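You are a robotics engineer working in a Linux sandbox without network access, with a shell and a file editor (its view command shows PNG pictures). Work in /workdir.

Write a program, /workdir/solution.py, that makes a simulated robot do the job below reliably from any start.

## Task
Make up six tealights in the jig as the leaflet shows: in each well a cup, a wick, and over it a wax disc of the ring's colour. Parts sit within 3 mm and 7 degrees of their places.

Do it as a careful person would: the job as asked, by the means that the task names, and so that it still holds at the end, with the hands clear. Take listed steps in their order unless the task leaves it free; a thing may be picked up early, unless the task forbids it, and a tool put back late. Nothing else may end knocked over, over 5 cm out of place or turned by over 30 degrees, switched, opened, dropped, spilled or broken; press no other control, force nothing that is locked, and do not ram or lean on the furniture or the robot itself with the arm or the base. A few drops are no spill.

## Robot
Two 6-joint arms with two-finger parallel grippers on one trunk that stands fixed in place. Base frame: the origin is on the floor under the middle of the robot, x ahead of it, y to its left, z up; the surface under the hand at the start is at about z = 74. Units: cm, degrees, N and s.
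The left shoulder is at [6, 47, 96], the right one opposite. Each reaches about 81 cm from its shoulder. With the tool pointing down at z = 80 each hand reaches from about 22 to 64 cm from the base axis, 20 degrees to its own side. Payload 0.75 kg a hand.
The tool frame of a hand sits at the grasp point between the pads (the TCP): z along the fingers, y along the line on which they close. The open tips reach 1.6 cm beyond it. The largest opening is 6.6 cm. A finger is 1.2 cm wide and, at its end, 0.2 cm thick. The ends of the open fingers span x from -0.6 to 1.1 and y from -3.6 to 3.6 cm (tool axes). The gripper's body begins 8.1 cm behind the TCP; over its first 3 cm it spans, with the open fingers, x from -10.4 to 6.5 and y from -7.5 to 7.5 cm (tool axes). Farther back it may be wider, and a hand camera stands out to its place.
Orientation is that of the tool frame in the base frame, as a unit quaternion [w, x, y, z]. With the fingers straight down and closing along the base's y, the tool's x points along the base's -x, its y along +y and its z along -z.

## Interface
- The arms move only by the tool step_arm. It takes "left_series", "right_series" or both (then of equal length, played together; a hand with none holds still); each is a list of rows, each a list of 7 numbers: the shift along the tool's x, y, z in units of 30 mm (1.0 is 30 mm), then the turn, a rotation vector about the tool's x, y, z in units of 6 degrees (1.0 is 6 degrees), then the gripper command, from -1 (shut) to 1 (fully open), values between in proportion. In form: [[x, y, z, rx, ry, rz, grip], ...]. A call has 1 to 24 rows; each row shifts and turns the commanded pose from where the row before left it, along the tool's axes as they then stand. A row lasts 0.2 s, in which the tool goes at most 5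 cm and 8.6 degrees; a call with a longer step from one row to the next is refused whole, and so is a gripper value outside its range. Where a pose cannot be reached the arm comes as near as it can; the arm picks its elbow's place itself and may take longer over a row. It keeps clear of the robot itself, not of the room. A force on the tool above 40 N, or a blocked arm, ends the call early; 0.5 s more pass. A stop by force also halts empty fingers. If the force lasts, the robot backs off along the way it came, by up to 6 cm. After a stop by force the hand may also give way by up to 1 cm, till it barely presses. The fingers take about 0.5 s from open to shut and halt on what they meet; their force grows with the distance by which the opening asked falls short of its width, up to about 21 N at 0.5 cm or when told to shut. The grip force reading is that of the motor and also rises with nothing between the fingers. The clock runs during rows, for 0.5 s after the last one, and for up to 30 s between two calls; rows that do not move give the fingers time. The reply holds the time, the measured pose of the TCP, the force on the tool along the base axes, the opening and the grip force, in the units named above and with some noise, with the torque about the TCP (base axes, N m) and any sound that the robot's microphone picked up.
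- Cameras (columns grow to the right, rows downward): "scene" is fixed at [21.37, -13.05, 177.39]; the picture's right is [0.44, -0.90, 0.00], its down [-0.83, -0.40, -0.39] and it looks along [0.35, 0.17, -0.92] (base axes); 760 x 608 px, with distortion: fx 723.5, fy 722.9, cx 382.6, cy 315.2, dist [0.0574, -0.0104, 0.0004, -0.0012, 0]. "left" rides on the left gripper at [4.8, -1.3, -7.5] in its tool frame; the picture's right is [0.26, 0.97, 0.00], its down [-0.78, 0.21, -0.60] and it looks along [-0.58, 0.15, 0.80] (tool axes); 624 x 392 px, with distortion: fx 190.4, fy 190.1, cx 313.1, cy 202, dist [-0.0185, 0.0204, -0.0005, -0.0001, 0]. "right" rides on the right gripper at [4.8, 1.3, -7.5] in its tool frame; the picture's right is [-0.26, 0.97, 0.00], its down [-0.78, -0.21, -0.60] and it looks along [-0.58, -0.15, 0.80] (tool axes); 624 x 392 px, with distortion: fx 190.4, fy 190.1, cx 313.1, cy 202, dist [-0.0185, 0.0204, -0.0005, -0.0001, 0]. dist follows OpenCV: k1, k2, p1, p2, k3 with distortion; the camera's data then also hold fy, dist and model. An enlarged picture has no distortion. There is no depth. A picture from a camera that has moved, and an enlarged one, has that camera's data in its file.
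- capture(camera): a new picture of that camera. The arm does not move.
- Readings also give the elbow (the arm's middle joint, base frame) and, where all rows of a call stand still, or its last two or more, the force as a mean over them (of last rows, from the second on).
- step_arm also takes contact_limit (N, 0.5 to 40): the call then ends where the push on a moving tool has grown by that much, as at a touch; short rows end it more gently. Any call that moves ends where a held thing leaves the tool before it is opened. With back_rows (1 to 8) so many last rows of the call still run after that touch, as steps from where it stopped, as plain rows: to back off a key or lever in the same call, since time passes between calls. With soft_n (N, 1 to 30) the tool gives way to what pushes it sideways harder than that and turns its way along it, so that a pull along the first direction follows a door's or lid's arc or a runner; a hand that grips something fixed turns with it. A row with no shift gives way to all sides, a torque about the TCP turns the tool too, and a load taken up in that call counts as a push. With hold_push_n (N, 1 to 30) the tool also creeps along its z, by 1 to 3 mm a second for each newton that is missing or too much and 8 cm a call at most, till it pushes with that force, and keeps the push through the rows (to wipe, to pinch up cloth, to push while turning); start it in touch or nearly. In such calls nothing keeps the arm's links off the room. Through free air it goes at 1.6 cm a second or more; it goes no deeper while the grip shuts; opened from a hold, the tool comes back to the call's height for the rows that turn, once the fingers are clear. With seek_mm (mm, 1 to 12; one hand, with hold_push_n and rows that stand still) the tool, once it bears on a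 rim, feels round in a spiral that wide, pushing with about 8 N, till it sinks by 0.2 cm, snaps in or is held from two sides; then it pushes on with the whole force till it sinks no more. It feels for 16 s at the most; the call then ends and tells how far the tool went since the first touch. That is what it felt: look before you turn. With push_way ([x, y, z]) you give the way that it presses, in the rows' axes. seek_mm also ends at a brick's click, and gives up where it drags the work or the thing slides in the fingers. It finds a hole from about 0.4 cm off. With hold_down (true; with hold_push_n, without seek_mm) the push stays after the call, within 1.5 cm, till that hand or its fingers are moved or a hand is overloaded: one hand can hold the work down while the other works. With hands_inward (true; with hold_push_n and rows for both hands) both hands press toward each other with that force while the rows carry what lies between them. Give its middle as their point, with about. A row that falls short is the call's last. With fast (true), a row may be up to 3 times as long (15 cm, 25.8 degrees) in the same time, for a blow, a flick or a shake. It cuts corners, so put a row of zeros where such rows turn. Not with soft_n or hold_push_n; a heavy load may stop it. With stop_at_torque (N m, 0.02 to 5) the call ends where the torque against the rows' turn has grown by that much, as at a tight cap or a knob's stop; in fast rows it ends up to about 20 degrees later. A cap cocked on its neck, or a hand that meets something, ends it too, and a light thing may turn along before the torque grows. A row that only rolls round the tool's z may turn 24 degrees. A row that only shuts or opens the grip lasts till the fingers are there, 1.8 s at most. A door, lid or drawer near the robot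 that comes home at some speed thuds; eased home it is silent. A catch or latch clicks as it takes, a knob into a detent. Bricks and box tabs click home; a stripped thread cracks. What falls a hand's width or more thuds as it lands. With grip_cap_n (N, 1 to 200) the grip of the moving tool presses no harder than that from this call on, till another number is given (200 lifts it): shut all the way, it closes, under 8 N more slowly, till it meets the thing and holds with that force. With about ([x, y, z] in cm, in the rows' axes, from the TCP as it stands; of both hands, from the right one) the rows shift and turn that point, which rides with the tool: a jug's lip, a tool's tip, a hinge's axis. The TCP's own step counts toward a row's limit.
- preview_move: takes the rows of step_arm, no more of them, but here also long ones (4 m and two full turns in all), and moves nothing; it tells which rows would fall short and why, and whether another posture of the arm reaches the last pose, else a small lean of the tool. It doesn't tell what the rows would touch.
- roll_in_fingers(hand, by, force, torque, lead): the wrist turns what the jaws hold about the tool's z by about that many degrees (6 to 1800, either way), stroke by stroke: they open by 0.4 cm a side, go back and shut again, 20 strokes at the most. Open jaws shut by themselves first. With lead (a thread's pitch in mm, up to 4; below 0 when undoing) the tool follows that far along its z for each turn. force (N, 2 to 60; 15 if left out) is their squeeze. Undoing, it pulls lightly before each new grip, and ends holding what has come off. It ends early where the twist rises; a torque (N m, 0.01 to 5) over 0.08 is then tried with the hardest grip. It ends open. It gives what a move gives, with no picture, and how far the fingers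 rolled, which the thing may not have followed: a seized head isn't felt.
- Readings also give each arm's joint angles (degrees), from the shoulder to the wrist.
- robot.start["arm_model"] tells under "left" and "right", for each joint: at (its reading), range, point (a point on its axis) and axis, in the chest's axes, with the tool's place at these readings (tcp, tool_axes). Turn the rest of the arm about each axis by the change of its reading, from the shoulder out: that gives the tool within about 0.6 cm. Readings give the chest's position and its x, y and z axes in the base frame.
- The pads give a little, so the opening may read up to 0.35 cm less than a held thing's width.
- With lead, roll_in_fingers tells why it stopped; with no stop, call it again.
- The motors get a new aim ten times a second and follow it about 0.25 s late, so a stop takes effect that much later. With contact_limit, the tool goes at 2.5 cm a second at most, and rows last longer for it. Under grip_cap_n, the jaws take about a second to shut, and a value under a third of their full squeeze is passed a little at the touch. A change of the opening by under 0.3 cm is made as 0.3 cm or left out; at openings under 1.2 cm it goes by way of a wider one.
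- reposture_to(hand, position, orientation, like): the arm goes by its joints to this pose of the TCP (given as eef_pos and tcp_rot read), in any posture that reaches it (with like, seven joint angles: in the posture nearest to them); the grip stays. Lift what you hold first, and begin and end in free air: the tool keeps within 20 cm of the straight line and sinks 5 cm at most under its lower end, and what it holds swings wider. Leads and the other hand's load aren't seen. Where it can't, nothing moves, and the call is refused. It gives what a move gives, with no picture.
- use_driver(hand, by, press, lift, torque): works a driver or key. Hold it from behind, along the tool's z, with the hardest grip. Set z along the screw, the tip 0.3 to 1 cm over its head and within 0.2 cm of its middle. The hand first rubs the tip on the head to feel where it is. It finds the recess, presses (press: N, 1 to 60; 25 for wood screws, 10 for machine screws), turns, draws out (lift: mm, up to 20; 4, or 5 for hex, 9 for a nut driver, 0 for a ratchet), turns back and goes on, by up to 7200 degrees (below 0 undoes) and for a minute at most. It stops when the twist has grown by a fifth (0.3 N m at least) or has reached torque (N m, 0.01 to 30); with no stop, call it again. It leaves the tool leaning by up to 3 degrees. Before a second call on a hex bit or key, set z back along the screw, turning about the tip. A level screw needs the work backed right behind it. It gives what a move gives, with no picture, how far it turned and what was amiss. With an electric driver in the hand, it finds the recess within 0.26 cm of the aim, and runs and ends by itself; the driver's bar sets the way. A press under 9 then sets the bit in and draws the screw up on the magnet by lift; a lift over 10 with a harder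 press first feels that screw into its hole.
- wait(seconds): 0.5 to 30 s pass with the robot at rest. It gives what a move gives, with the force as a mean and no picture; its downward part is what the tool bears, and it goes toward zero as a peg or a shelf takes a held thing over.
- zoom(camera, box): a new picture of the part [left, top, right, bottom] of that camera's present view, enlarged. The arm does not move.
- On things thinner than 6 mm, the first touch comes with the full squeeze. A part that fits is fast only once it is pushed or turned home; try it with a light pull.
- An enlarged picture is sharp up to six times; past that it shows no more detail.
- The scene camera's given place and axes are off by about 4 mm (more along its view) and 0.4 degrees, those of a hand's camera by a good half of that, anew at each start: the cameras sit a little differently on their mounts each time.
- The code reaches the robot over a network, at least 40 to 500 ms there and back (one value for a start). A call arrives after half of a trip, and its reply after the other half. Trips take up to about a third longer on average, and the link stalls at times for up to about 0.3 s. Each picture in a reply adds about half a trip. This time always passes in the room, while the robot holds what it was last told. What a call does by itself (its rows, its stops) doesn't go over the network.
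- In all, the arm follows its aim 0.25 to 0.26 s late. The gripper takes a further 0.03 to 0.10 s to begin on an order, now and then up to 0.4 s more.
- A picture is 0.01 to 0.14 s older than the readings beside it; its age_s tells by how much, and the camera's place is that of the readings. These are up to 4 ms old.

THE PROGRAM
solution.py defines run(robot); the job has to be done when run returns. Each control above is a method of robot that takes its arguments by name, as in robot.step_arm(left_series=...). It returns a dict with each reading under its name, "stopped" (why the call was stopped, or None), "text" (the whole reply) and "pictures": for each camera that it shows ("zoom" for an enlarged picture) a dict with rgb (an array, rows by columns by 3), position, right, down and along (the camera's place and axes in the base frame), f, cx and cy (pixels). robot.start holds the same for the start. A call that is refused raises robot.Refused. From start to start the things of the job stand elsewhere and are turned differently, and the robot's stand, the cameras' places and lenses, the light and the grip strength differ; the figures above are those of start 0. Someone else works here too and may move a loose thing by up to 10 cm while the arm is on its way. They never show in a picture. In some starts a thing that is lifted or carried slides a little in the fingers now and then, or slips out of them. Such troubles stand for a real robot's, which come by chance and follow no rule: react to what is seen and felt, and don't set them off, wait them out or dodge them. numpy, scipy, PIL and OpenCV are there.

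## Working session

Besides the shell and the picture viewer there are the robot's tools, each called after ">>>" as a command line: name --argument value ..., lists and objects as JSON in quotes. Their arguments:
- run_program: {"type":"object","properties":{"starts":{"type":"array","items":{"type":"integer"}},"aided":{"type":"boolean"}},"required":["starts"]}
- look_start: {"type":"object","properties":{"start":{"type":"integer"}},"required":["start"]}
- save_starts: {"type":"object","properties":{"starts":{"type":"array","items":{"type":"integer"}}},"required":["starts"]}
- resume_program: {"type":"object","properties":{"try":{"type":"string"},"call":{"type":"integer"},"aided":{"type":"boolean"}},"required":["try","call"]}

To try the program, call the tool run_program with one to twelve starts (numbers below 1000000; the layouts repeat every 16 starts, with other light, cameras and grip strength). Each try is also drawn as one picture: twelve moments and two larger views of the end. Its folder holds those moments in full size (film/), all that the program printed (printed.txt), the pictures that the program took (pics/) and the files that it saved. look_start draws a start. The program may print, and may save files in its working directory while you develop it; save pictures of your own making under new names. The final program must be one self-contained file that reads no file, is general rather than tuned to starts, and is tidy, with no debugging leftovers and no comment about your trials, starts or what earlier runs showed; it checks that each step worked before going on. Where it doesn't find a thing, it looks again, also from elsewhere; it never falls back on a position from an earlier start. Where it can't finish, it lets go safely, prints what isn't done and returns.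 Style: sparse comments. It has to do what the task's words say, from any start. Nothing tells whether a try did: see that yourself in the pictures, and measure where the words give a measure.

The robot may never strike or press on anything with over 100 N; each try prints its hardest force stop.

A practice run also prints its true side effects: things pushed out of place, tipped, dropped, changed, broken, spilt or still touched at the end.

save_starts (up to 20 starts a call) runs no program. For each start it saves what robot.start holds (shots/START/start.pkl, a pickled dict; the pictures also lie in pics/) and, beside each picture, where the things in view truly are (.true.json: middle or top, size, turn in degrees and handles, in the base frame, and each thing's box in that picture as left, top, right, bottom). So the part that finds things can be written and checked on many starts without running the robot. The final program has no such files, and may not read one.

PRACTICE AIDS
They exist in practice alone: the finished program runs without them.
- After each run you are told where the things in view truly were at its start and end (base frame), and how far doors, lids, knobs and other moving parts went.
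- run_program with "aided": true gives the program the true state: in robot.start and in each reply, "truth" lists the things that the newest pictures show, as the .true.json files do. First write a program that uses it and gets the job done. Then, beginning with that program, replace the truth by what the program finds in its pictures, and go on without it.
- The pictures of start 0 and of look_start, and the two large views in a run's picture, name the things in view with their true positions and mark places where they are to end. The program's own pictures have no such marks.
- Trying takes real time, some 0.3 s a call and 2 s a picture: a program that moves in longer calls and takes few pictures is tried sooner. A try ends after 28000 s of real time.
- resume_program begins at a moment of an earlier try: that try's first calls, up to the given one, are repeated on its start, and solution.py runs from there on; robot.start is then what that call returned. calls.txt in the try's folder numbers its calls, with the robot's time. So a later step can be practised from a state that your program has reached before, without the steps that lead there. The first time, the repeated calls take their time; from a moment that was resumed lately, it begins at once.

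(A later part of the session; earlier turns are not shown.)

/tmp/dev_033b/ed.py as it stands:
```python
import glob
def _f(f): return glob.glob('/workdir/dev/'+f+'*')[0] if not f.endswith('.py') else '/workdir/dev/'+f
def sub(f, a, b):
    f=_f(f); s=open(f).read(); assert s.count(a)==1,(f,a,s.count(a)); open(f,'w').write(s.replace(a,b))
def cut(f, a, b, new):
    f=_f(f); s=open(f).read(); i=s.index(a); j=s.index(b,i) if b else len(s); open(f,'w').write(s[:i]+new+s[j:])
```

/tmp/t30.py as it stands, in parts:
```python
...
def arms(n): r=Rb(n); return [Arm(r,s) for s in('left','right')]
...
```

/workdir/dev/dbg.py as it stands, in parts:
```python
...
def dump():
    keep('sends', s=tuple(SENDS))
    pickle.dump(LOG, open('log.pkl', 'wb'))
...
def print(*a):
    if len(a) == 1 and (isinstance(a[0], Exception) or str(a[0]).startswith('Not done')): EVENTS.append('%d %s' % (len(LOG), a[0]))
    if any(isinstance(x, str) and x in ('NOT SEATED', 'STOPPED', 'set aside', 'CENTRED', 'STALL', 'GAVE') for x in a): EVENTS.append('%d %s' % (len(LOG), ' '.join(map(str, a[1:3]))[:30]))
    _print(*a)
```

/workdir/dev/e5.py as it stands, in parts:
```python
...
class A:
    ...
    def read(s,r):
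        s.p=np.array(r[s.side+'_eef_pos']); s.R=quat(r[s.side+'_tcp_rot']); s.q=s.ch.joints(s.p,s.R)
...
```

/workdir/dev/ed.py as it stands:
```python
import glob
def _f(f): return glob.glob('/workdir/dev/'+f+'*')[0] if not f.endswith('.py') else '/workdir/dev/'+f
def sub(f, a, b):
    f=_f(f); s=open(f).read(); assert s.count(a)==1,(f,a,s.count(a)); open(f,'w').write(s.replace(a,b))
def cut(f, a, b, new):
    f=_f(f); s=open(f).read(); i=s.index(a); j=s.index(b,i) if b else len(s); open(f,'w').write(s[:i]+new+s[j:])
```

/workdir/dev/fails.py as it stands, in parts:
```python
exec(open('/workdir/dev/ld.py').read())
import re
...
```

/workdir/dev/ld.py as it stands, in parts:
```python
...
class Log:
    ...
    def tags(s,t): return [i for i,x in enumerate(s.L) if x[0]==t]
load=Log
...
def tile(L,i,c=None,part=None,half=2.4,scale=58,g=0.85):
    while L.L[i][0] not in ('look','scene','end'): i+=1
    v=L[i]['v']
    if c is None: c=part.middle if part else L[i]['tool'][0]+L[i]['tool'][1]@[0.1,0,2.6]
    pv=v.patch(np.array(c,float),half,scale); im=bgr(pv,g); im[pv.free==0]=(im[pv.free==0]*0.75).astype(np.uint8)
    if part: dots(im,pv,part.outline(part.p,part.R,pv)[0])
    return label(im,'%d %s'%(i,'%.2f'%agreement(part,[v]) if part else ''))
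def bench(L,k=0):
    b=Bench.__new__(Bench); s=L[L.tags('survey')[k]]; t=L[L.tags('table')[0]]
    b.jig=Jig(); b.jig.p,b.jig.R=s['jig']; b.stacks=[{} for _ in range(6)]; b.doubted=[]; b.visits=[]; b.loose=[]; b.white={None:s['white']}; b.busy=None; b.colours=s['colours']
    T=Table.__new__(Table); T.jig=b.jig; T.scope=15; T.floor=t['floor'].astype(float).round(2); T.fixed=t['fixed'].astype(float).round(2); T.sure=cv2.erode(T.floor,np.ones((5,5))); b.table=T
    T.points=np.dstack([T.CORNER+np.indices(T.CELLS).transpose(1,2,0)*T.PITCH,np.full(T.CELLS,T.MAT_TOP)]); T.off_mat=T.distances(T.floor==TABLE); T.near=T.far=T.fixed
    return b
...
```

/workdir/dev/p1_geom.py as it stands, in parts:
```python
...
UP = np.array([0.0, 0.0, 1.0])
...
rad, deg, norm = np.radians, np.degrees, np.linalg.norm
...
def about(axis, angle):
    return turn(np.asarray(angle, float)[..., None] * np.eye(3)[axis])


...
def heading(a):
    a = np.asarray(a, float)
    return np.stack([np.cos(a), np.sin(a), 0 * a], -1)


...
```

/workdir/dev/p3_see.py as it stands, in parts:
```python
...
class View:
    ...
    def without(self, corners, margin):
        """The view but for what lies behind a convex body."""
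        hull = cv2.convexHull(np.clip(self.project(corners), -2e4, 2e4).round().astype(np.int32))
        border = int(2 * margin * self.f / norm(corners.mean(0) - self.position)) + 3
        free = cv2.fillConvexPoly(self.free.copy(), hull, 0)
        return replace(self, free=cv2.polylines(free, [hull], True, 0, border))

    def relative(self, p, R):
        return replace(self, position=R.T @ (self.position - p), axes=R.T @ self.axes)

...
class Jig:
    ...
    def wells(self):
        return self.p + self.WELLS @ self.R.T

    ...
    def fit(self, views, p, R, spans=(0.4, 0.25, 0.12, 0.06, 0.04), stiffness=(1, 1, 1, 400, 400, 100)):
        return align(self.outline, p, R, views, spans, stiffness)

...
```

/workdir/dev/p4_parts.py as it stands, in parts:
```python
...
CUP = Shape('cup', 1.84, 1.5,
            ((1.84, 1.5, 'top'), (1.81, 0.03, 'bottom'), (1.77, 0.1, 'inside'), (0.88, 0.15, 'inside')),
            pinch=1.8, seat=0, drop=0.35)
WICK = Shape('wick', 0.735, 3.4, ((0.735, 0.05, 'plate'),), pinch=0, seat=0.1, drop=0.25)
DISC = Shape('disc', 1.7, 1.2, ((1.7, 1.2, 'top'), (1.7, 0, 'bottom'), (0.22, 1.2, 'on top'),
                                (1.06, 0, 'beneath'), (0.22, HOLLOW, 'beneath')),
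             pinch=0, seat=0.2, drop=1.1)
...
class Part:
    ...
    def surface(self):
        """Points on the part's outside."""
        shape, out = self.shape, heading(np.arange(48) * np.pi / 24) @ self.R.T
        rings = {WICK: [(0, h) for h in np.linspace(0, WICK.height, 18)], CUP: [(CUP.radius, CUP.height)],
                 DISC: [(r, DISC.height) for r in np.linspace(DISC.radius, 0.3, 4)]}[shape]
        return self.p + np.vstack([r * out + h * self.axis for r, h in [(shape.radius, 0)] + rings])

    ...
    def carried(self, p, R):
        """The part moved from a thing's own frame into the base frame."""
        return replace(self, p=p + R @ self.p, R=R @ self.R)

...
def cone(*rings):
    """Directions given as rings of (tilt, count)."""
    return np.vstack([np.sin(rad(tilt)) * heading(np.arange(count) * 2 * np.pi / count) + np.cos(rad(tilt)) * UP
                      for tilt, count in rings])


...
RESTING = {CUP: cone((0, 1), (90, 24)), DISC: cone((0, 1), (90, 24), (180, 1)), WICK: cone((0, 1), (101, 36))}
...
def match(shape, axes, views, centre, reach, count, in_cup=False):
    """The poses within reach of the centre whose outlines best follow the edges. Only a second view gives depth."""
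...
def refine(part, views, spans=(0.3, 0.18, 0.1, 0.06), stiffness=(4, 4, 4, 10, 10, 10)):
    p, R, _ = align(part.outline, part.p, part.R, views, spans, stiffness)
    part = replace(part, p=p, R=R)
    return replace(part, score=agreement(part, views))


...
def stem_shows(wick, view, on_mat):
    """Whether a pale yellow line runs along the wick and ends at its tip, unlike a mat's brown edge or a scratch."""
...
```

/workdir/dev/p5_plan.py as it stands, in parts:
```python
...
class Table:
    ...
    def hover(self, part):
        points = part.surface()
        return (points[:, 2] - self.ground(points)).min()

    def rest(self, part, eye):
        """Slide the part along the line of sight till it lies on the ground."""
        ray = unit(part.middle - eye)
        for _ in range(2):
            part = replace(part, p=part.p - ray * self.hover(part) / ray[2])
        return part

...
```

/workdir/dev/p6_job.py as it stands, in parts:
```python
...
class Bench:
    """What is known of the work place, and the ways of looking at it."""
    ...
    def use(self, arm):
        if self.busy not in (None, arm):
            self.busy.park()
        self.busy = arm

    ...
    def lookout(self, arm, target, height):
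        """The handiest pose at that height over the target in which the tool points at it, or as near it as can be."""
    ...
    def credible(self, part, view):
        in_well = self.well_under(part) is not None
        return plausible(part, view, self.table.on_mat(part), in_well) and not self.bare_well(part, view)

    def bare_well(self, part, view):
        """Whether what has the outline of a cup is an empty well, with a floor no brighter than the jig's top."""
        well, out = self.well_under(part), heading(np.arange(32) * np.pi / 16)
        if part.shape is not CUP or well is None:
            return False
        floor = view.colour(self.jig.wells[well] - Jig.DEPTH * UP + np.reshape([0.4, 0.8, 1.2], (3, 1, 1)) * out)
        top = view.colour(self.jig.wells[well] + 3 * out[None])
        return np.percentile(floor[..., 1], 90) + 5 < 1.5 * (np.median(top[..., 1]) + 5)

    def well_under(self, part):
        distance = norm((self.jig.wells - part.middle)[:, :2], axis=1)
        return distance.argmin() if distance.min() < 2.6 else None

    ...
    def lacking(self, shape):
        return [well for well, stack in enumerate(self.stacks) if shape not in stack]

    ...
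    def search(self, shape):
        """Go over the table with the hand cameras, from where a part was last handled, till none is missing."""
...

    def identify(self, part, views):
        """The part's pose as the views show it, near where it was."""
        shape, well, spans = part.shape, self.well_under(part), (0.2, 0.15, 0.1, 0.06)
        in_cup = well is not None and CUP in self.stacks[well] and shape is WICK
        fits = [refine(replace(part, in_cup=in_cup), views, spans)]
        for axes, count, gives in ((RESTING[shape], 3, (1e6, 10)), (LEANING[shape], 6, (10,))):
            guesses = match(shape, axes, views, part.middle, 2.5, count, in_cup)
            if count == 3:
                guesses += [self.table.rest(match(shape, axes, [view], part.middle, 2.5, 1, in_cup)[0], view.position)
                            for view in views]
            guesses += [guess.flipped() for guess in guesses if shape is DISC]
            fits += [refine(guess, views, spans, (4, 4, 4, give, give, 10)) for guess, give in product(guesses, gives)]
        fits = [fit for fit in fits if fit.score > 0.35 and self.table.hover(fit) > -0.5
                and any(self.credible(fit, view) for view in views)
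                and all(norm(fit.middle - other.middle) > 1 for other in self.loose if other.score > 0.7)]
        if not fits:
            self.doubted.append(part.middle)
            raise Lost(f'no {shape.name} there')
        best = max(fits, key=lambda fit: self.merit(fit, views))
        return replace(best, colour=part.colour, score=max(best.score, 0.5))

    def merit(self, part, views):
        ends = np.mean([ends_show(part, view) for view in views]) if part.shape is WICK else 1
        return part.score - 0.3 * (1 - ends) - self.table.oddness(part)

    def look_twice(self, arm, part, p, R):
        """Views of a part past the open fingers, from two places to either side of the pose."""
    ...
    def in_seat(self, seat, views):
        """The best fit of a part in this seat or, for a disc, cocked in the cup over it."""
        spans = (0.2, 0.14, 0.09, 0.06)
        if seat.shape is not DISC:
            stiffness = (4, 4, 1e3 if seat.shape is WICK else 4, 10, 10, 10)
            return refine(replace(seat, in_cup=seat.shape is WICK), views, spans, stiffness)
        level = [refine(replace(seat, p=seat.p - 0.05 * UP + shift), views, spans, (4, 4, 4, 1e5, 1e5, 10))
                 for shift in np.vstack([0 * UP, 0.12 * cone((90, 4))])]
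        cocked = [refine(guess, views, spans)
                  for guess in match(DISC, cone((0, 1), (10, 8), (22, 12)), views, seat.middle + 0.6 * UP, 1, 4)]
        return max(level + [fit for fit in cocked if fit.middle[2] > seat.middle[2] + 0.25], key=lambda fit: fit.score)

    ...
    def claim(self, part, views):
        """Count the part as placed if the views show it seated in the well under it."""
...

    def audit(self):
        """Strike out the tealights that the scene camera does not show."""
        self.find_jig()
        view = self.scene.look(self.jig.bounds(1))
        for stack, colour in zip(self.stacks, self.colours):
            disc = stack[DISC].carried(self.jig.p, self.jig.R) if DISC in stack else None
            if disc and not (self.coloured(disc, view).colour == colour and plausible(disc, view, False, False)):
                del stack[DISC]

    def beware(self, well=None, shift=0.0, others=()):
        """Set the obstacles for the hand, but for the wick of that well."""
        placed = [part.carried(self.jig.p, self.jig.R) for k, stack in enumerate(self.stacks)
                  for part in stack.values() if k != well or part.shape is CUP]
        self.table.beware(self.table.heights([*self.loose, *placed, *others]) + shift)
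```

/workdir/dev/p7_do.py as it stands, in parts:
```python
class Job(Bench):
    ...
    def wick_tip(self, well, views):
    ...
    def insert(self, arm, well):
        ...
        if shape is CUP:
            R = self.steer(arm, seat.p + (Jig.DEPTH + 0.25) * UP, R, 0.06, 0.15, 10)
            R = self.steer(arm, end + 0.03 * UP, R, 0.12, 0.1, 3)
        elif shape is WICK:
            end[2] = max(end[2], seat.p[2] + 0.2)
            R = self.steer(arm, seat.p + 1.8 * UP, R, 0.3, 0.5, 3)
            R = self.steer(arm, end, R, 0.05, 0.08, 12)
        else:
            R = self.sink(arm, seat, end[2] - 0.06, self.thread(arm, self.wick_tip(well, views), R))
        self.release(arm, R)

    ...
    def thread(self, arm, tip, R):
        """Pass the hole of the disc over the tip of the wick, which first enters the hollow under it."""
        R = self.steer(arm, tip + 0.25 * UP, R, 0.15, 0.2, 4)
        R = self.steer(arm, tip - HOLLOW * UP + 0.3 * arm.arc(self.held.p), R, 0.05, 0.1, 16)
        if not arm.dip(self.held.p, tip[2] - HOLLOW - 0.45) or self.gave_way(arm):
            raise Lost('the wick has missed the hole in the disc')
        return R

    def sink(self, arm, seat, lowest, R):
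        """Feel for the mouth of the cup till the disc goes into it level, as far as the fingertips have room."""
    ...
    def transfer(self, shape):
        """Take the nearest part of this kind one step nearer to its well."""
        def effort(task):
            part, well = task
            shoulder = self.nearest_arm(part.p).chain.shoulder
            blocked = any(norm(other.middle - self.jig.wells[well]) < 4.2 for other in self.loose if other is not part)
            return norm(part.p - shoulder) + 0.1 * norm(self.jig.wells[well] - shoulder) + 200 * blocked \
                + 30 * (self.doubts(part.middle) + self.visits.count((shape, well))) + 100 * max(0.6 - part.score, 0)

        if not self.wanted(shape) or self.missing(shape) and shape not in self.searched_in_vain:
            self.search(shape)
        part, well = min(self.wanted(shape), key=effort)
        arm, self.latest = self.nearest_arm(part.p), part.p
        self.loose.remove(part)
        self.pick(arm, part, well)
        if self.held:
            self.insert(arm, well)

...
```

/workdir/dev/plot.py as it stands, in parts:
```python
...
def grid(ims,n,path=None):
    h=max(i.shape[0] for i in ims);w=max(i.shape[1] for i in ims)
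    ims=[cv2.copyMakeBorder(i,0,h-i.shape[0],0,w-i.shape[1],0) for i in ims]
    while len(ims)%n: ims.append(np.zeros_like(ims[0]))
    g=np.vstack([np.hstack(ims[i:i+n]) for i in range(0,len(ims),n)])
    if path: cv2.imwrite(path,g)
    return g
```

View /tmp/a.png

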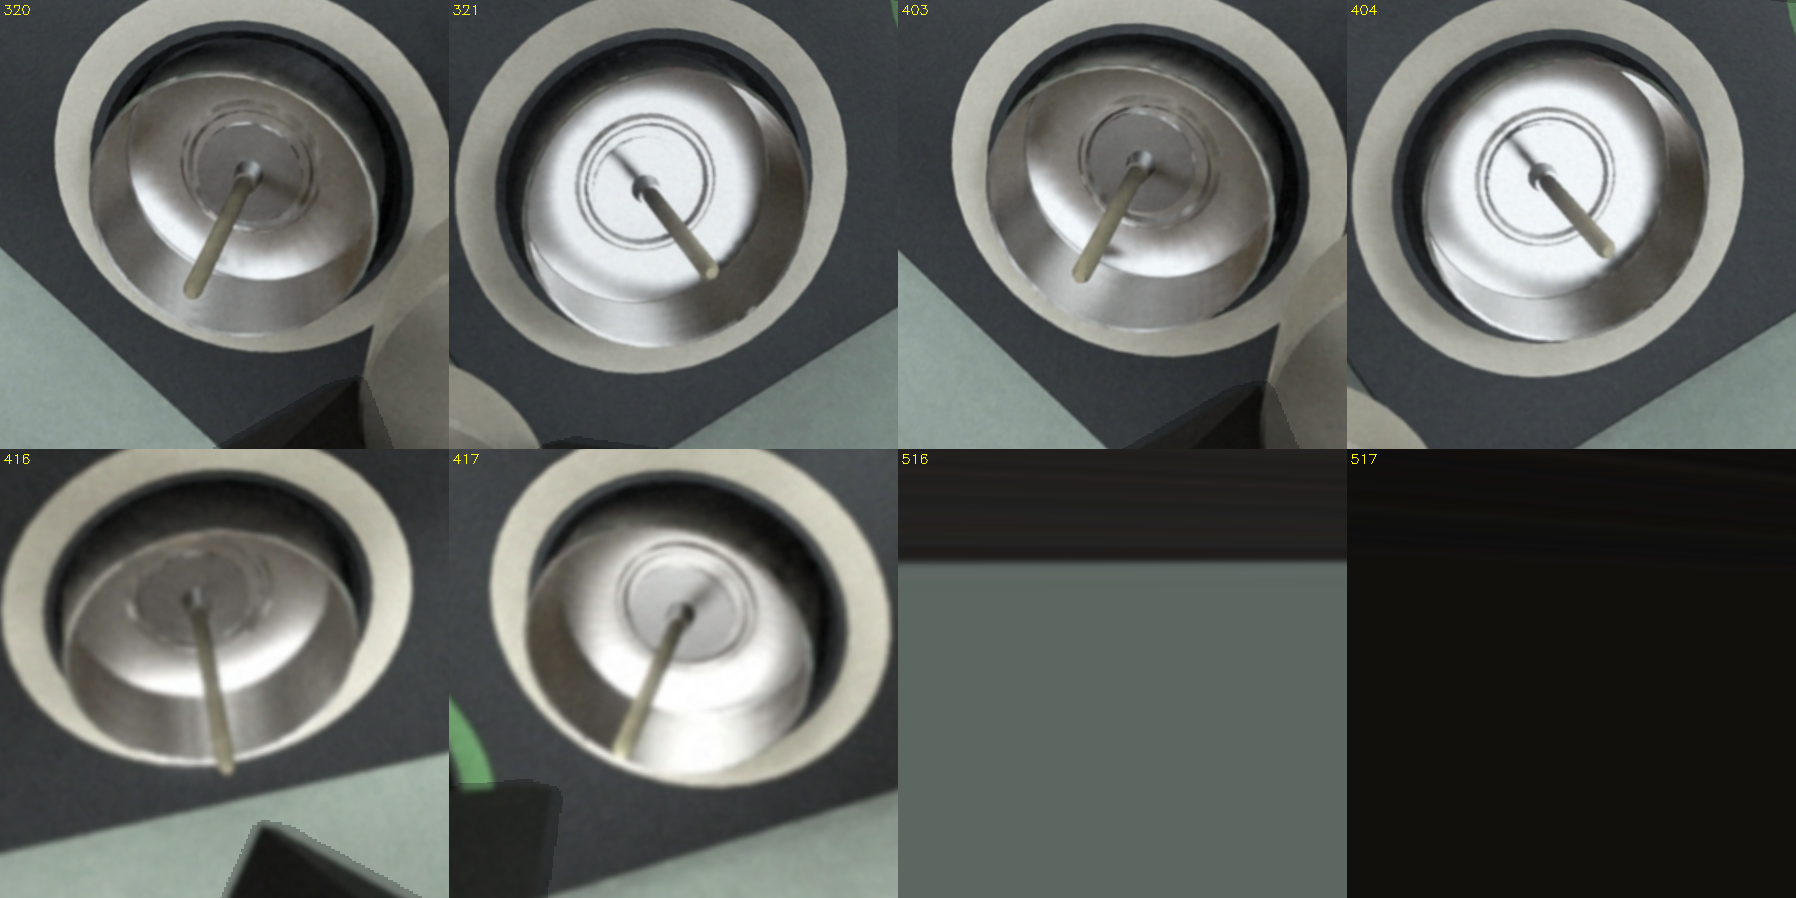

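```bash
cd /workdir && cat dev/p3_see.py | sed -n 1,140p; grep -n "SEATED 5" runs/067_start116/printed.txt; cat > /tmp/q.py <<'E'
exec(open('/workdir/dev/ld.py').read())
L=load('067_start116')
b=bench(L,L.tags('survey').index(415))
cups=[L[i]['part'] for i in L.tags('claim') if L[i]['part'].shape is CUP and b.well_under(L[i]['part'])==5]
print(cups, b.jig.wells[5])
b.stacks[5][CUP]=cups[-1].relative(b.jig.p,b.jig.R)
for pair in ((320,321),(403,404),(416,417)):
    views=[L[i]['v'] for i in pair]
    cup=b.in_seat(b.seat(CUP,5),views); print('cup',cup,cup.p-b.jig.wells[5])
    seat=b.seat(WICK,5)
    for shift in np.vstack([0*UP,0.2*cone((90,6))]):
        print('  ',shift,refine(replace(seat,p=seat.p+shift,in_cup=True),views,(0.2,0.14,0.09,0.06),(4,4,1e3,10,10,10)))
    for g in match(WICK,cone((0,1)),views,seat.middle,1,3,True): print('  match',g,refine(g,views,(0.2,0.14,0.09,0.06),(4,4,4,10,10,10)))
    try: print(b.identify(seat,views))
    except Lost as e: print(e)
E
python3 /tmp/q.py
```

```text
# ---------------------------------------------------------------- pictures

def camera_axes(picture):
    return Rotation.from_matrix(np.array([picture['right'], picture['down'], picture['along']]).T).as_matrix()


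def frame(lens, position, axes, points):
    """The box in a camera's plain picture that holds the points."""
    size = np.array(lens['rgb'].shape[1::-1], float)
    if points is None:
        return [0.0, 0.0, *size.tolist()]
    X = (np.reshape(points, (-1, 3)) - position) @ axes
    uv = X[:, :2] / np.maximum(X[:, 2:], 1) * lens['f'] + [lens['cx'], lens['cy']]
    low, high = np.clip(uv.min(0), 0, size), np.clip(uv.max(0), 0, size)
    half = size / 2 * np.clip(((high - low) / size).max(), 1 / 6, 1)
    middle = np.clip((low + high) / 2, half, size - half)
    return np.r_[middle - half, middle + half].tolist()


def cube(centre, half):
    return centre + half * (np.indices((2, 2, 2)).reshape(3, -1).T * 2 - 1)


@dataclass
class View:
    """An undistorted picture and the camera's place in the base frame."""
    image: np.ndarray
    position: np.ndarray
    axes: np.ndarray
    f: float
    centre: np.ndarray
    free: np.ndarray
    tool: tuple = None

    @classmethod
    def of(cls, picture, position, axes):
        image = cv2.GaussianBlur(picture['rgb'].astype(np.float32), (0, 0), 0.8)
        free = np.pad(np.ones(np.subtract(image.shape[:2], 6), np.uint8), 3)
        return cls(image, position, axes, picture['f'], np.array([picture['cx'], picture['cy']]), free)

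    def without(self, corners, margin):
        """The view but for what lies behind a convex body."""
        hull = cv2.convexHull(np.clip(self.project(corners), -2e4, 2e4).round().astype(np.int32))
        border = int(2 * margin * self.f / norm(corners.mean(0) - self.position)) + 3
        free = cv2.fillConvexPoly(self.free.copy(), hull, 0)
        return replace(self, free=cv2.polylines(free, [hull], True, 0, border))

    def relative(self, p, R):
        return replace(self, position=R.T @ (self.position - p), axes=R.T @ self.axes)

    def project(self, points):
        X = (points - self.position) @ self.axes
        return X[..., :2] / np.maximum(X[..., 2:], 0.1) * self.f + self.centre

    def shows(self, points):
        uv = np.clip(self.project(points), 0, np.subtract(self.free.shape[::-1], 1)).astype(int)
        return self.free[uv[..., 1], uv[..., 0]] > 0

    def colour(self, points):
        """Colours at a two-dimensional array of points."""
        uv = self.project(points).astype(np.float32)
        return cv2.remap(self.image, uv[..., 0], uv[..., 1], cv2.INTER_LINEAR, borderMode=cv2.BORDER_REPLICATE)

    def patch(self, centre, half, scale):
        """The view as a camera in the same place would see it, looking at the centre with so many pixels a cm."""
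        ray, size = centre - self.position, int(half * scale)
        axes, f = swing(self.axes[:, 2], ray) @ self.axes, scale * norm(ray)
        pixels = np.indices((2 * size + 1,) * 2)[::-1].transpose(1, 2, 0) - size
        points = centre + pixels @ axes.T[:2] / scale
        sharp = self.image
        if self.f > 1.5 * f:
            sharp = cv2.GaussianBlur(sharp, (0, 0), 0.4 * self.f / f)
        uv = self.project(points).astype(np.float32)
        image = cv2.remap(sharp, uv[..., 0], uv[..., 1], cv2.INTER_LINEAR, borderMode=cv2.BORDER_REPLICATE)
        return View(image, self.position, axes, f, np.array([size, size]), self.shows(points).astype(np.uint8))

    def grain(self):
        """The direction of the edges as a field of doubled angles, nearly regardless of their contrast."""
        root = np.sqrt(self.image + 10)
        gx, gy = (cv2.Sobel(root, cv2.CV_32F, *order, scale=1 / 8) for order in ((1, 0), (0, 1)))
        field = np.dstack([dot(gx, gx) - dot(gy, gy), 2 * dot(gx, gy)])
        return field / (norm(field, axis=-1, keepdims=True) + 0.02) * self.free[..., None]

    def expected_grain(self, points, tangents):
        along = self.project(points + 0.01 * tangents) - self.project(points)
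        return -heading(2 * np.arctan2(along[:, 1], along[:, 0]))[:, :2]

    def ridges(self, width):
        """How much each pixel is paler or yellower than what lies to both sides of it, from 0 to 1."""
        red, _, blue = np.log(self.image + 5).transpose(2, 0, 1)
        brush = cv2.getStructuringElement(cv2.MORPH_ELLIPSE, (width, width))
        return np.clip(cv2.morphologyEx(3 * red - 2 * blue, cv2.MORPH_TOPHAT, brush) / 0.35, 0, 1) * self.free

    def edges(self, points, normals, span, polarity=None):
        """Offset along each normal to the best edge within the span, and that edge's contrast."""
        step = max(np.median(norm(points - self.position, axis=-1)) / self.f / 2, span / 16)
        count = int(span / step) + 1
        t = np.arange(-count - 2, count + 3) * step
        profile = self.colour(points[:, None] + t[:, None] * normals[:, None])
        if polarity is None:
            contrast = norm(profile[:, 4:] - profile[:, :-4], axis=-1)
        else:
            value = profile[..., :2].max(-1)
            contrast = np.maximum((value[:, 4:] - value[:, :-4]) * polarity[:, None], 0)
        t = t[2:-2]
        peak = np.zeros_like(contrast)
        peak[:, 1:-1] = (contrast[:, 1:-1] >= contrast[:, 2:]) & (contrast[:, 1:-1] > contrast[:, :-2])
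        merit = peak * contrast / (contrast + 25) * (1 - 0.4 * (t / t[-1]) ** 2)
        best, rows = np.clip(merit.argmax(1), 1, len(t) - 2), np.arange(len(points))
        a, b, c = contrast[rows, best - 1], contrast[rows, best], contrast[rows, best + 1]
        offset = t[best] + step * np.clip(0.5 * (a - c) / np.minimum(a - 2 * b + c, -1e-6), -0.5, 0.5)
        return offset, b * peak[rows, best] * self.shows(points)


def align(outline, p, R, views, spans, stiffness):
    """Move a thing's pose till its outline lies on the edges in the views. Also gives the share that matched."""
    p0, R0, stiffness = p, R, np.diag(stiffness)
    for span in spans:
        slopes, offsets, weights = [], [], []
        for view in views:
            points, tangents, polarity = outline(p, R, view)
            if len(points):
                normals = unit(np.cross(points - view.position, tangents))
                offset, contrast = view.edges(points, normals, span, polarity)
                slopes.append(np.hstack([normals, np.cross(points - p, normals)]))
                offsets.append(offset)
                weights.append(np.clip((contrast - 5) / 15, 0, 1))
        if not slopes:
            return p, R, 0.0
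        J, offset, weight = np.vstack(slopes), np.concatenate(offsets), np.concatenate(weights)
        drift, x = np.r_[p - p0, rotvec(R @ R0.T)], np.zeros(6)
        for scale in span * np.array([0.6, 0.3, 0.2, 0.15]):
            w = weight / (1 + ((offset - J @ x) / scale) ** 2) / span ** 2
            x = np.linalg.solve((J.T * w) @ J + stiffness, (J.T * w) @ offset - stiffness @ drift)
        p, R = p + x[:3], turn(x[3:]) @ R
    return p, R, float(np.mean(weight * np.exp(-((offset - J @ x) / (0.4 * span)) ** 2)))


77: 128   614 SEATED 5 <cup [41.92  0.48 75.63] t1@162 s0.67> off [0.04 0.   0.07]
131: 206   966 SEATED 5 <wick [41.97  0.48 75.67] t0@-53 s0.53> off [0.04 0.   0.  ]
205: 326  1452 SEATED 5 <wick [41.96  0.51 75.67] t0@2 s0.64> off [0.05 0.   0.  ]
269: 409  1745 NOT SEATED 5 <wick [41.86  0.68 75.68] t6@-93 s0.37> off [-0.09 -0.01 -0.01]
275: 418  1778 NOT SEATED 5 <wick [42.03  0.53 75.65] t3@161 s0.23> off [ 0.04  0.06 -0.  ]
[<cup [41.92  0.48 75.63] t1@162 s0.67>] [41.86  0.5  76.2 ]
cup <cup [41.91  0.49 75.64] t1@128 s0.69> [ 0.05 -0.01 -0.56]
   [0. 0. 0.] <wick [41.96  0.51 75.65] t0@30 s0.64>
   [0.2 0.  0. ] <wick [42.26  0.54 75.65] t5@-174 s0.48>
   [0.1  0.17 0.  ] <wick [41.97  0.51 75.65] t0@20 s0.64>
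   [-0.1   0.17  0.  ] <wick [41.75  0.51 75.65] t1@-110 s0.30>
   [-0.2  0.   0. ] <wick [41.74  0.51 75.65] t1@-109 s0.30>
   [-0.1  -0.17  0.  ] <wick [41.72  0.27 75.65] t0@-131 s0.13>
   [ 0.1  -0.17  0.  ] <wick [41.94  0.27 75.65] t0@87 s0.21>
  match <wick [40.87 -0.67 77.3 ] t0@0 s0.48> <wick [40.76 -0.65 77.29] t4@-30 s0.27>
  match <wick [41.86  0.51 75.91] t0@0 s0.42> <wick [41.97  0.51 75.71] t0@-94 s0.64>
  match <wick [40.84 -0.29 76.44] t0@0 s0.40> <wick [40.83 -0.23 76.49] t1@-54 s0.19>
<wick [41.97  0.51 75.7 ] t0@-67 s0.65>
cup <cup [41.82  0.43 75.65] t1@57 s0.67> [-0.05 -0.08 -0.55]
   [0. 0. 0.] <wick [41.83  0.36 75.65] t0@-44 s0.48>
   [0.2 0.  0. ] <wick [42.06  0.36 75.65] t0@31 s0.36>
   [0.1  0.17 0.  ] <wick [42.1   0.61 75.65] t1@-164 s0.11>
   [-0.1   0.17  0.  ] <wick [41.86  0.61 75.65] t1@-96 s0.27>
   [-0.2  0.   0. ] <wick [41.61  0.35 75.65] t0@-96 s0.25>
   [-0.1  -0.17  0.  ] <wick [41.83  0.35 75.65] t0@-23 s0.48>
   [ 0.1  -0.17  0.  ] <wick [42.07  0.36 75.65] t0@151 s0.37>
  match <wick [40.9  -0.66 77.33] t0@0 s0.41> <wick [40.94 -0.67 77.21] t1@-84 s0.22>
  match <wick [40.74 -0.38 76.39] t0@0 s0.37> <wick [40.85 -0.41 76.54] t3@-153 s0.29>
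  match <wick [42.98  0.38 73.94] t0@0 s0.36> <wick [42.94  0.43 73.92] t1@-6 s0.43>
<wick [41.84  0.36 75.77] t0@-141 s0.52>
cup <cup [41.8   0.45 75.67] t1@140 s0.73> [-0.06 -0.05 -0.53]
   [0. 0. 0.] <wick [42.04  0.54 75.65] t3@168 s0.24>
   [0.2 0.  0. ] <wick [41.92  0.64 75.65] t5@-58 s0.22>
   [0.1  0.17 0.  ] <wick [42.02  0.53 75.65] t2@146 s0.19>
   [-0.1   0.17  0.  ] <wick [41.69  0.65 75.65] t1@-33 s0.32>
   [-0.2  0.   0. ] <wick [41.77  0.4  75.65] t2@-31 s0.58>
   [-0.1  -0.17  0.  ] <wick [41.8   0.38 75.65] t1@-34 s0.53>
   [ 0.1  -0.17  0.  ] <wick [42.19  0.25 75.65] t4@162 s0.52>
  match <wick [41.81  0.35 76.24] t0@0 s0.42> <wick [41.81  0.38 76.22] t1@-37 s0.43>
  match <wick [40.66  0.79 76.53] t0@0 s0.29> <wick [40.71  0.72 76.58] t2@153 s0.26>
  match <wick [42.26 -0.62 74.25] t0@0 s0.25> <wick [42.2  -0.54 74.46] t2@-42 s0.21>
no wick there
```

```bash
cd /workdir && nproc && cat > /tmp/q.py <<'E'
exec(open('/workdir/dev/ld.py').read())
from multiprocessing import Pool
cv2.setNumThreads(1)
def job(run):
    L=load(run); rows=[]; cups=[]
    for i in L.tags('claim'):
        d=L[i]; part=d['part']
        if part.shape is DISC: continue
        tip=L.L[i-2][0]=='held'
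        pair=(i-6,i-5) if tip else (i-2,i-1)
        if any(L.L[j][0]!='look' for j in pair): continue
        views=[L[j]['v'] for j in pair]
        if tip:
            held=L[i-2]['part'].relative(*L[i-3]['tool'])
            views=[v.without(held.carried(*v.tool).surface(),0.1) for v in views]
        if part.shape is CUP:
            if not d['ok']: continue
            cups.append(part); cup=part
        else: cup=min(cups[::-1],key=lambda c:norm(c.p-part.p))
        spans=(0.2,0.14,0.09,0.06)
        c2=refine(Part(CUP,np.r_[cup.p[:2],75.58],np.eye(3)),views,spans,(4,4,4,10,10,10))
        seat=Part(WICK,np.r_[c2.p[:2],75.67],np.eye(3),in_cup=True)
        fits=[refine(replace(seat,p=seat.p+s),views,spans,(4,4,1e3,10,10,10)) for s in np.vstack([0*UP,0.15*cone((90,6))])]
        best=max(fits,key=lambda f:f.score)
        rows.append((run,i,part.shape.name,bool(d['ok']),tip,part.score,part.tilt,best.score,best.tilt,norm((best.middle-seat.middle)[:2]),norm((best.p+3.4*best.axis-part.p-3.4*part.axis)[:2]),c2.score,norm((c2.middle-cup.middle)[:2]),c2.tilt,fits[0].score,[bool(stem_shows(best,v,False)) for v in views]))
    return rows
runs=[r.split('/')[-2] for r in sorted(glob.glob('/workdir/runs/06[567]*/log.pkl'))]
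with Pool(4) as P: R=sum(P.map(job,runs,1),[])
pickle.dump(R,open('/tmp/wr.pkl','wb'))
def f(r): return ' '.join('%.2f'%x if isinstance(x,(float,np.floating)) else str(x) for x in r)
pos=[r for r in R if r[2]=='wick']; neg=[r for r in R if r[2]=='cup']
print(len(pos),len(neg))
for k,n in ((5,'old'),(14,'single'),(7,'best'),(8,'tilt'),(9,'off'),(10,'tipdiff'),(11,'cupscore'),(12,'cupmove'),(13,'cuptilt')): print(n,np.percentile([r[k] for r in pos],[0,1,5,50,95,99,100]))
print('neg best',np.percentile([r[7] for r in neg],[0,5,50,95,99,100]),'single',np.percentile([r[14] for r in neg],[0,5,50,95,99,100]))
print('stem pos',np.bincount([sum(r[15]) for r in pos]),'neg',np.bincount([sum(r[15]) for r in neg]))
for r in pos:
    if r[10]>0.1 or r[7]<0.4 or r[8]>4.5 or r[9]>0.18: print(f(r))
print()
for r in sorted(neg,key=lambda r:-r[7])[:10]: print(f(r))
E
time python3 /tmp/q.py
```

```text
2
323 156
old [0.23 0.32 0.4  0.55 0.64 0.65 0.66]
single [0.32 0.37 0.42 0.55 0.63 0.65 0.66]
best [0.35 0.38 0.43 0.55 0.63 0.66 0.67]
tilt [0.01 0.03 0.09 0.34 3.53 4.01 5.26]
off [0.   0.01 0.02 0.07 0.1  0.12 0.15]
tipdiff [0.   0.   0.   0.01 0.02 0.05 0.24]
cupscore [0.53 0.61 0.64 0.71 0.77 0.78 0.79]
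cupmove [0.   0.   0.01 0.05 0.11 0.14 0.18]
cuptilt [0.05 0.29 0.52 1.15 1.88 2.36 2.65]
neg best [-0.28 -0.2  -0.05  0.11  0.2   0.22] single [-0.36 -0.3  -0.11  0.03  0.07  0.14]
stem pos [  0   0 323] neg [119  37]
065_start102 333 wick True True 0.38 0.21 0.37 0.49 0.05 0.01 0.70 0.05 1.42 0.36 [True, True]
065_start103 170 wick True False 0.34 0.48 0.35 0.22 0.08 0.01 0.69 0.09 1.17 0.32 [True, True]
065_start97 251 wick True False 0.37 0.88 0.37 1.03 0.06 0.01 0.65 0.03 1.42 0.37 [True, True]
065_start97 303 wick True False 0.39 0.30 0.39 0.57 0.09 0.02 0.68 0.01 2.03 0.39 [True, True]
065_start98 168 wick True False 0.40 0.52 0.40 0.64 0.08 0.00 0.64 0.02 2.19 0.40 [True, True]
066_start110 263 wick True True 0.31 1.25 0.59 0.24 0.08 0.23 0.70 0.06 1.37 0.59 [True, True]
066_start112 312 wick True True 0.36 0.35 0.39 0.22 0.05 0.02 0.66 0.05 1.16 0.39 [True, True]
066_start113 347 wick True True 0.40 0.10 0.39 0.32 0.05 0.01 0.70 0.03 2.01 0.38 [True, True]
066_start114 149 wick True False 0.32 0.56 0.37 5.26 0.14 0.00 0.64 0.02 0.98 0.32 [True, True]
066_start114 162 wick True False 0.38 0.19 0.38 0.72 0.09 0.03 0.60 0.06 1.86 0.37 [True, True]
067_start116 418 wick False False 0.23 2.77 0.58 1.71 0.08 0.24 0.73 0.11 1.16 0.57 [True, True]

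067_start116 141 cup True False 0.70 1.62 0.22 5.21 0.25 0.27 0.69 0.00 1.66 0.01 [False, False]
067_start115 122 cup True False 0.67 1.46 0.20 2.72 0.24 0.17 0.67 0.00 1.49 0.02 [False, True]
067_start116 115 cup True False 0.70 0.96 0.19 2.25 0.21 0.14 0.70 0.00 0.96 0.04 [False, True]
066_start116 126 cup True False 0.71 1.41 0.17 5.34 0.22 0.20 0.70 0.00 1.40 0.14 [False, True]
066_start109 140 cup True False 0.74 1.56 0.15 2.32 0.24 0.16 0.74 0.00 1.50 0.03 [False, True]
065_start97 238 cup True False 0.69 1.49 0.12 3.47 0.20 0.21 0.69 0.01 1.60 0.04 [False, False]
066_start112 96 cup True False 0.72 1.53 0.12 2.07 0.22 0.25 0.73 0.01 1.44 0.00 [False, True]
066_start115 110 cup True False 0.69 1.03 0.11 2.46 0.23 0.30 0.69 0.00 1.00 -0.05 [False, False]
066_start113 128 cup True False 0.72 1.49 0.11 2.64 0.17 0.18 0.71 0.00 1.49 0.06 [False, True]
065_start100 121 cup True False 0.73 1.41 0.11 4.17 0.20 0.15 0.73 0.00 1.38 -0.02 [False, True]
real	0m41.948s
user	0m59.030s
sys	0m1.220s
```

```bash
cd /workdir && cat > /tmp/q.py <<'E'
exec(open('/workdir/dev/ld.py').read())
from multiprocessing import Pool
cv2.setNumThreads(1)
def job(run):
    L=load(run); wells=[]
    for i in L.tags('claim'):
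        d=L[i]; part=d['part']
        if not d['ok']: continue
        if part.shape is CUP: wells.append({'a':part,'run':run}); continue
        w=min(wells[::-1],key=lambda c:norm(c['a'].p-part.p))
        if part.shape is DISC: w['d']=part; continue
        tip=L.L[i-2][0]=='held'
        pair=(i-6,i-5) if tip else (i-2,i-1)
        if any(L.L[j][0]!='look' for j in pair): continue
        views=[L[j]['v'] for j in pair]
        if tip:
            held=L[i-2]['part'].relative(*L[i-3]['tool'])
            views=[v.without(held.carried(*v.tool).surface(),0.1) for v in views]
        spans=(0.2,0.14,0.09,0.06)
        s=Part(CUP,np.r_[w['a'].p[:2],75.58],np.eye(3))
        k='c' if tip else 'b'
        w[k]=refine(s,views,spans); w[k+'w']=part; w[k+'l']=refine(s,views,spans,(4,4,4,1e6,1e6,10))
    return [{k:(v.p,v.axis) if k!='run' else v for k,v in w.items()} for w in wells if all(k in w for k in 'abcd')]
runs=[r.split('/')[-2] for r in sorted(glob.glob('/workdir/runs/06[567]*/log.pkl'))]
with Pool(2) as P: W=sum(P.map(job,runs,1),[])
def pt(k,h): return np.array([(w[k][0]+h*w[k][1])[:2] for w in W])
def st(n,a,b): d=10*(a-b); print(n,'mean',d.mean(0),'std',d.std(0),'rms %.2f'%np.sqrt((d**2).sum(1).mean()),'max %.2f'%norm(d,axis=1).max())
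print(len(W))
for h in (0,.75,1.5):
    st('b-a %.2f'%h,pt('b',h),pt('a',h)); st('c-a',pt('c',h),pt('a',h)); st('c-b',pt('c',h),pt('b',h)); st('cw-c',pt('cw',0),pt('c',h)); st('cw-a',pt('cw',0),pt('a',h)); st('d-a',pt('d',.6),pt('a',h)); st('d-c',pt('d',.6),pt('c',h)); print()
st('cw-cl',pt('cw',0),pt('cl',0)); st('d-cl',pt('d',0),pt('cl',0)); st('cl-bl',pt('cl',0),pt('bl',0)); st('cw-bw',pt('cw',0),pt('bw',0))
E
time python3 /tmp/q.py
```

```text
155
b-a 0.00 mean [-0.13 -0.17] std [0.34 0.34] rms 0.53 max 1.58
c-a mean [-0.11 -0.18] std [0.35 0.38] rms 0.56 max 1.49
c-b mean [ 0.02 -0.01] std [0.25 0.29] rms 0.39 max 1.31
cw-c mean [-0.13  0.12] std [0.56 0.65] rms 0.88 max 2.62
cw-a mean [-0.24 -0.06] std [0.63 0.68] rms 0.96 max 2.98
d-a mean [-0.24 -0.31] std [0.67 0.72] rms 1.06 max 2.25
d-c mean [-0.13 -0.13] std [0.66 0.7 ] rms 0.98 max 1.93

b-a 0.75 mean [-0.12 -0.26] std [0.34 0.35] rms 0.57 max 1.61
c-a mean [-0.08 -0.35] std [0.36 0.37] rms 0.63 max 1.76
c-b mean [ 0.04 -0.08] std [0.25 0.35] rms 0.44 max 1.60
cw-c mean [-0.09  0.2 ] std [0.58 0.66] rms 0.90 max 2.68
cw-a mean [-0.16 -0.15] std [0.63 0.68] rms 0.95 max 2.85
d-a mean [-0.17 -0.4 ] std [0.67 0.71] rms 1.07 max 2.35
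d-c mean [-0.09 -0.05] std [0.66 0.7 ] rms 0.97 max 1.97

b-a 1.50 mean [-0.12 -0.36] std [0.37 0.43] rms 0.68 max 1.71
c-a mean [-0.05 -0.52] std [0.39 0.4 ] rms 0.76 max 2.04
c-b mean [ 0.07 -0.16] std [0.28 0.46] rms 0.56 max 1.90
cw-c mean [-0.04  0.27] std [0.6  0.68] rms 0.95 max 2.75
cw-a mean [-0.09 -0.24] std [0.64 0.68] rms 0.97 max 2.73
d-a mean [-0.1  -0.49] std [0.68 0.7 ] rms 1.10 max 2.45
d-c mean [-0.05  0.03] std [0.66 0.72] rms 0.98 max 2.14

cw-cl mean [-0.08  0.15] std [0.57 0.67] rms 0.89 max 2.54
d-cl mean [-0.09 -0.1 ] std [0.66 0.72] rms 0.99 max 2.06
cl-bl mean [ 0.07 -0.05] std [0.25 0.38] rms 0.46 max 1.72
cw-bw mean [-0.05  0.03] std [0.39 0.39] rms 0.55 max 2.74
real	0m10.411s
user	0m13.433s
sys	0m0.430s
```

```bash
cd /workdir && cat > /tmp/e.py <<'E'
exec(open('/workdir/dev/ed.py').read())
sub('p6_job','''        spans = (0.2, 0.14, 0.09, 0.06)
        if seat.shape is not DISC:
            stiffness = (4, 4, 1e3 if seat.shape is WICK else 4, 10, 10, 10)
            return refine(replace(seat, in_cup=seat.shape is WICK), views, spans, stiffness)
        level = [refine(replace(seat, p=seat.p - 0.05 * UP + shift), views, spans, (4, 4, 4, 1e5, 1e5, 10))
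                 for shift in np.vstack([0 * UP, 0.12 * cone((90, 4))])]
''','''        spans, places = (0.2, 0.14, 0.09, 0.06), seat.p + np.vstack([0 * UP, 0.12 * cone((90, 4))])
        if seat.shape is CUP:
            return refine(seat, views, spans)
        if seat.shape is WICK:
            fits = [refine(replace(seat, p=p, in_cup=True), views, spans, (4, 4, 1e3, 10, 10, 10)) for p in places]
            return max(fits, key=lambda fit: fit.score - 0.02 * fit.tilt)
        level = [refine(replace(seat, p=p - 0.05 * UP), views, spans, (4, 4, 4, 1e5, 1e5, 10)) for p in places]
''')
sub('p6_job','''            return False
        seat = self.seat(shape, well)
''','''            return False
        if shape is WICK:  # the cup has some play in its well
            cup = self.in_seat(self.seat(CUP, well), views)
            if cup.score > 0.5 and cup.tilt < 5:
                self.stacks[well][CUP] = cup.relative(self.jig.p, self.jig.R)
        seat = self.seat(shape, well)
''')
sub('p6_job','''    def audit(self):
''','''    def recount(self, shape):
        """Look again into the wells that such a part was taken to; gives whether one is seated after all."""
        arm = self.arms[len(self.searched_in_vain) % 2]
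        for well in self.lacking(shape):
            if (shape, well) in self.visits:
                part = replace(self.seat(shape, well), colour=self.colours[well] if shape is DISC else '')
                self.use(arm)
                self.beware()
                if self.claim(part, self.look_twice(arm, part, *self.lookout(arm, part.middle, 6))):
                    return True
        return False

    def audit(self):
''')
sub('p7_do','''            self.search(shape)
''','''            if self.recount(shape):
                return
            self.search(shape)
''')
sub('p7_do','''            R = self.sink(arm, seat, end[2] - 0.06, self.thread(arm, self.wick_tip(well, views), R))
''','''            R = self.thread(arm, self.wick_tip(well, views), R)
            R = self.sink(arm, self.seat(DISC, well), end[2] - 0.06, R)
''')
E
python3 /tmp/e.py; cat > /tmp/q.py <<'E'
exec(open('/workdir/dev/ld.py').read())
from multiprocessing import Pool
cv2.setNumThreads(1)
import inspect as I,textwrap
src=open('/workdir/dev/p6_job.py').read(); src=textwrap.dedent(src[src.index('    def identify'):src.index('    def merit')])
exec(src.replace('def identify','def identify2').replace('((RESTING[shape], 3, (1e6, 10)),','((RESTING[shape][:1], 3, (1e6, 10)), (RESTING[shape][1:], 3, (1e6, 10)),'))
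def job(run):
    L=load(run); rows=[]; b=bench(L,-1); b.table.jig=b.jig
    cups=[L[i]['part'] for i in L.tags('claim') if L[i]['part'].shape is CUP and L[i]['ok']][:6]
    P=np.array([c.p[:2] for c in cups]); u=np.linalg.svd(P-P.mean(0))[2][0]
    b.jig.p,b.jig.R=np.r_[P.mean(0),Jig.TOP],about(2,np.arctan2(u[1],u[0]))
    for c in cups: b.stacks[b.well_under(c)][CUP]=c.relative(b.jig.p,b.jig.R)
    n={CUP:0,WICK:0}
    for i in L.tags('claim'):
        d=L[i]; part=d['part']
        if part.shape is DISC or L.L[i-2][0]!='look' or not d['ok']: continue
        n[part.shape]+=1
        if n[part.shape]%2: continue
        views=[L[j]['v'] for j in (i-2,i-1)]
        prior=Part(WICK,np.r_[part.p[:2],75.67]+0.5*heading(float(i)),np.eye(3)); out=[]
        for f in (Bench.identify,identify2):
            try: r=f(b,prior,views); out.append('ok' if part.shape is WICK and norm(r.middle-part.middle)<0.2 and r.tilt<8 else 'wrong')
            except Lost: out.append('none')
        rows.append((part.shape.name,*out))
    return rows
runs=[r.split('/')[-2] for r in sorted(glob.glob('/workdir/runs/06[567]*/log.pkl'))]
with Pool(2) as P: R=sum(P.map(job,runs,1),[])
from collections import Counter
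print(Counter(R))
E
time python3 /tmp/q.py
```

```text
Counter({('cup', 'none', 'none'): 56, ('wick', 'none', 'none'): 56, ('wick', 'none', 'wrong'): 16, ('cup', 'none', 'wrong'): 15, ('cup', 'wrong', 'wrong'): 7, ('wick', 'none', 'ok'): 4, ('wick', 'wrong', 'wrong'): 2})
real	7m58.223s
user	11m20.268s
sys	0m18.861s
```

```bash
cd /workdir && cat > /tmp/q2.py <<'E'
exec(open('/tmp/q.py').read().split('def job')[0])
L=load('067_start115'); b=bench(L,-1)
cups=[L[i]['part'] for i in L.tags('claim') if L[i]['part'].shape is CUP and L[i]['ok']][:6]
P=np.array([c.p[:2] for c in cups]); u=np.linalg.svd(P-P.mean(0))[2][0]
b.jig.p,b.jig.R=np.r_[P.mean(0),Jig.TOP],about(2,np.arctan2(u[1],u[0]))
for c in cups: b.stacks[b.well_under(c)][CUP]=c.relative(b.jig.p,b.jig.R)
print(b.jig.wells,P)
ims=[]
for i in [i for i in L.tags('claim') if L[i]['part'].shape is WICK and L.L[i-2][0]=='look'][:4]:
    part=L[i]['part']; views=[L[j]['v'] for j in (i-2,i-1)]
    print(i,part,b.table.hover(part),[b.credible(part,v) for v in views])
    c=part.middle+0.5*heading(float(i))
    for g in match(WICK,cone((0,1)),views,c,2.5,3,True): print('  m',g)
    for v in views:
        for g in match(WICK,cone((0,1)),[v],c,2.5,2,True): print('  s',b.table.rest(g,v.position))
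    for j in (i-2,i-1): ims.append(tile(L,j,c=part.middle,half=2.8,scale=60,g=1))
grid(ims,4,'/tmp/a.png')
E
python3 /tmp/q2.py
```

```text
[[27.23 -2.84 76.2 ]
 [28.43  3.65 76.2 ]
 [33.72 -4.04 76.2 ]
 [34.92  2.45 76.2 ]
 [40.21 -5.23 76.2 ]
 [41.41  1.26 76.2 ]] [[28.38  3.65]
 [34.88  2.44]
 [27.27 -2.87]
 [41.37  1.28]
 [33.74 -4.09]
 [40.28 -5.17]]
148 <wick [28.42  3.64 75.68] t0@-79 s0.65> 0.12441079497288854 [True, True]
  m <wick [26.81  5.8  77.12] t0@0 s0.48>
  m <wick [25.78  2.86 72.85] t0@0 s0.41>
  m <wick [28.38  3.7  75.89] t0@0 s0.39>
  s <wick [27.36  5.87 76.2 ] t0@0 s0.84>
  s <wick [26.74  1.74 76.2 ] t0@0 s0.81>
  s <wick [26.07  4.23 76.2 ] t0@0 s0.80>
  s <wick [30.4   4.71 76.2 ] t0@0 s0.72>
161 <wick [27.32 -2.98 75.66] t1@108 s0.53> 0.1022730755692578 [True, True]
  m <wick [29.16 -1.25 73.28] t0@0 s0.56>
  m <wick [27.32 -2.92 76.8 ] t0@0 s0.44>
  m <wick [27.15 -5.71 76.97] t0@0 s0.43>
  s <wick [29.5  -2.29 76.2 ] t0@0 s0.93>
  s <wick [26.64 -5.31 76.2 ] t0@0 s0.81>
  s <wick [28.7  -4.85 76.2 ] t0@0 s0.87>
  s <wick [24.87 -2.93 76.2 ] t0@0 s0.81>
186 <wick [34.84  2.49 75.65] t0@-6 s0.49> 0.09144662852905583 [True, True]
  m <wick [33.13  4.55 77.08] t0@0 s0.54>
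  m <wick [34.52 -0.06 73.87] t0@0 s0.47>
  m <wick [33.    4.29 76.19] t0@0 s0.40>
  s <wick [34.06  4.66 76.2 ] t0@0 s0.84>
  s <wick [33.5   0.44 76.2 ] t0@0 s0.78>
  s <wick [36.99  3.31 76.2 ] t0@0 s0.82>
  s <wick [32.61  3.18 76.2 ] t0@0 s0.79>
199 <wick [33.7  -4.16 75.67] t0@158 s0.43> 0.12209776770552594 [True, True]
  m <wick [31.69 -5.99 77.14] t0@0 s0.41>
  m <wick [36.11 -4.82 74.46] t0@0 s0.41>
  m <wick [32.91 -2.05 77.96] t0@0 s0.40>
  s <wick [31.56 -5.3  76.2 ] t0@0 s0.82>
  s <wick [35.68 -5.54 76.2 ] t0@0 s0.81>
  s <wick [34.19 -0.92 76.2 ] t0@0 s0.69>
  s <wick [33.17 -6.57 76.2 ] t0@0 s0.69>
```

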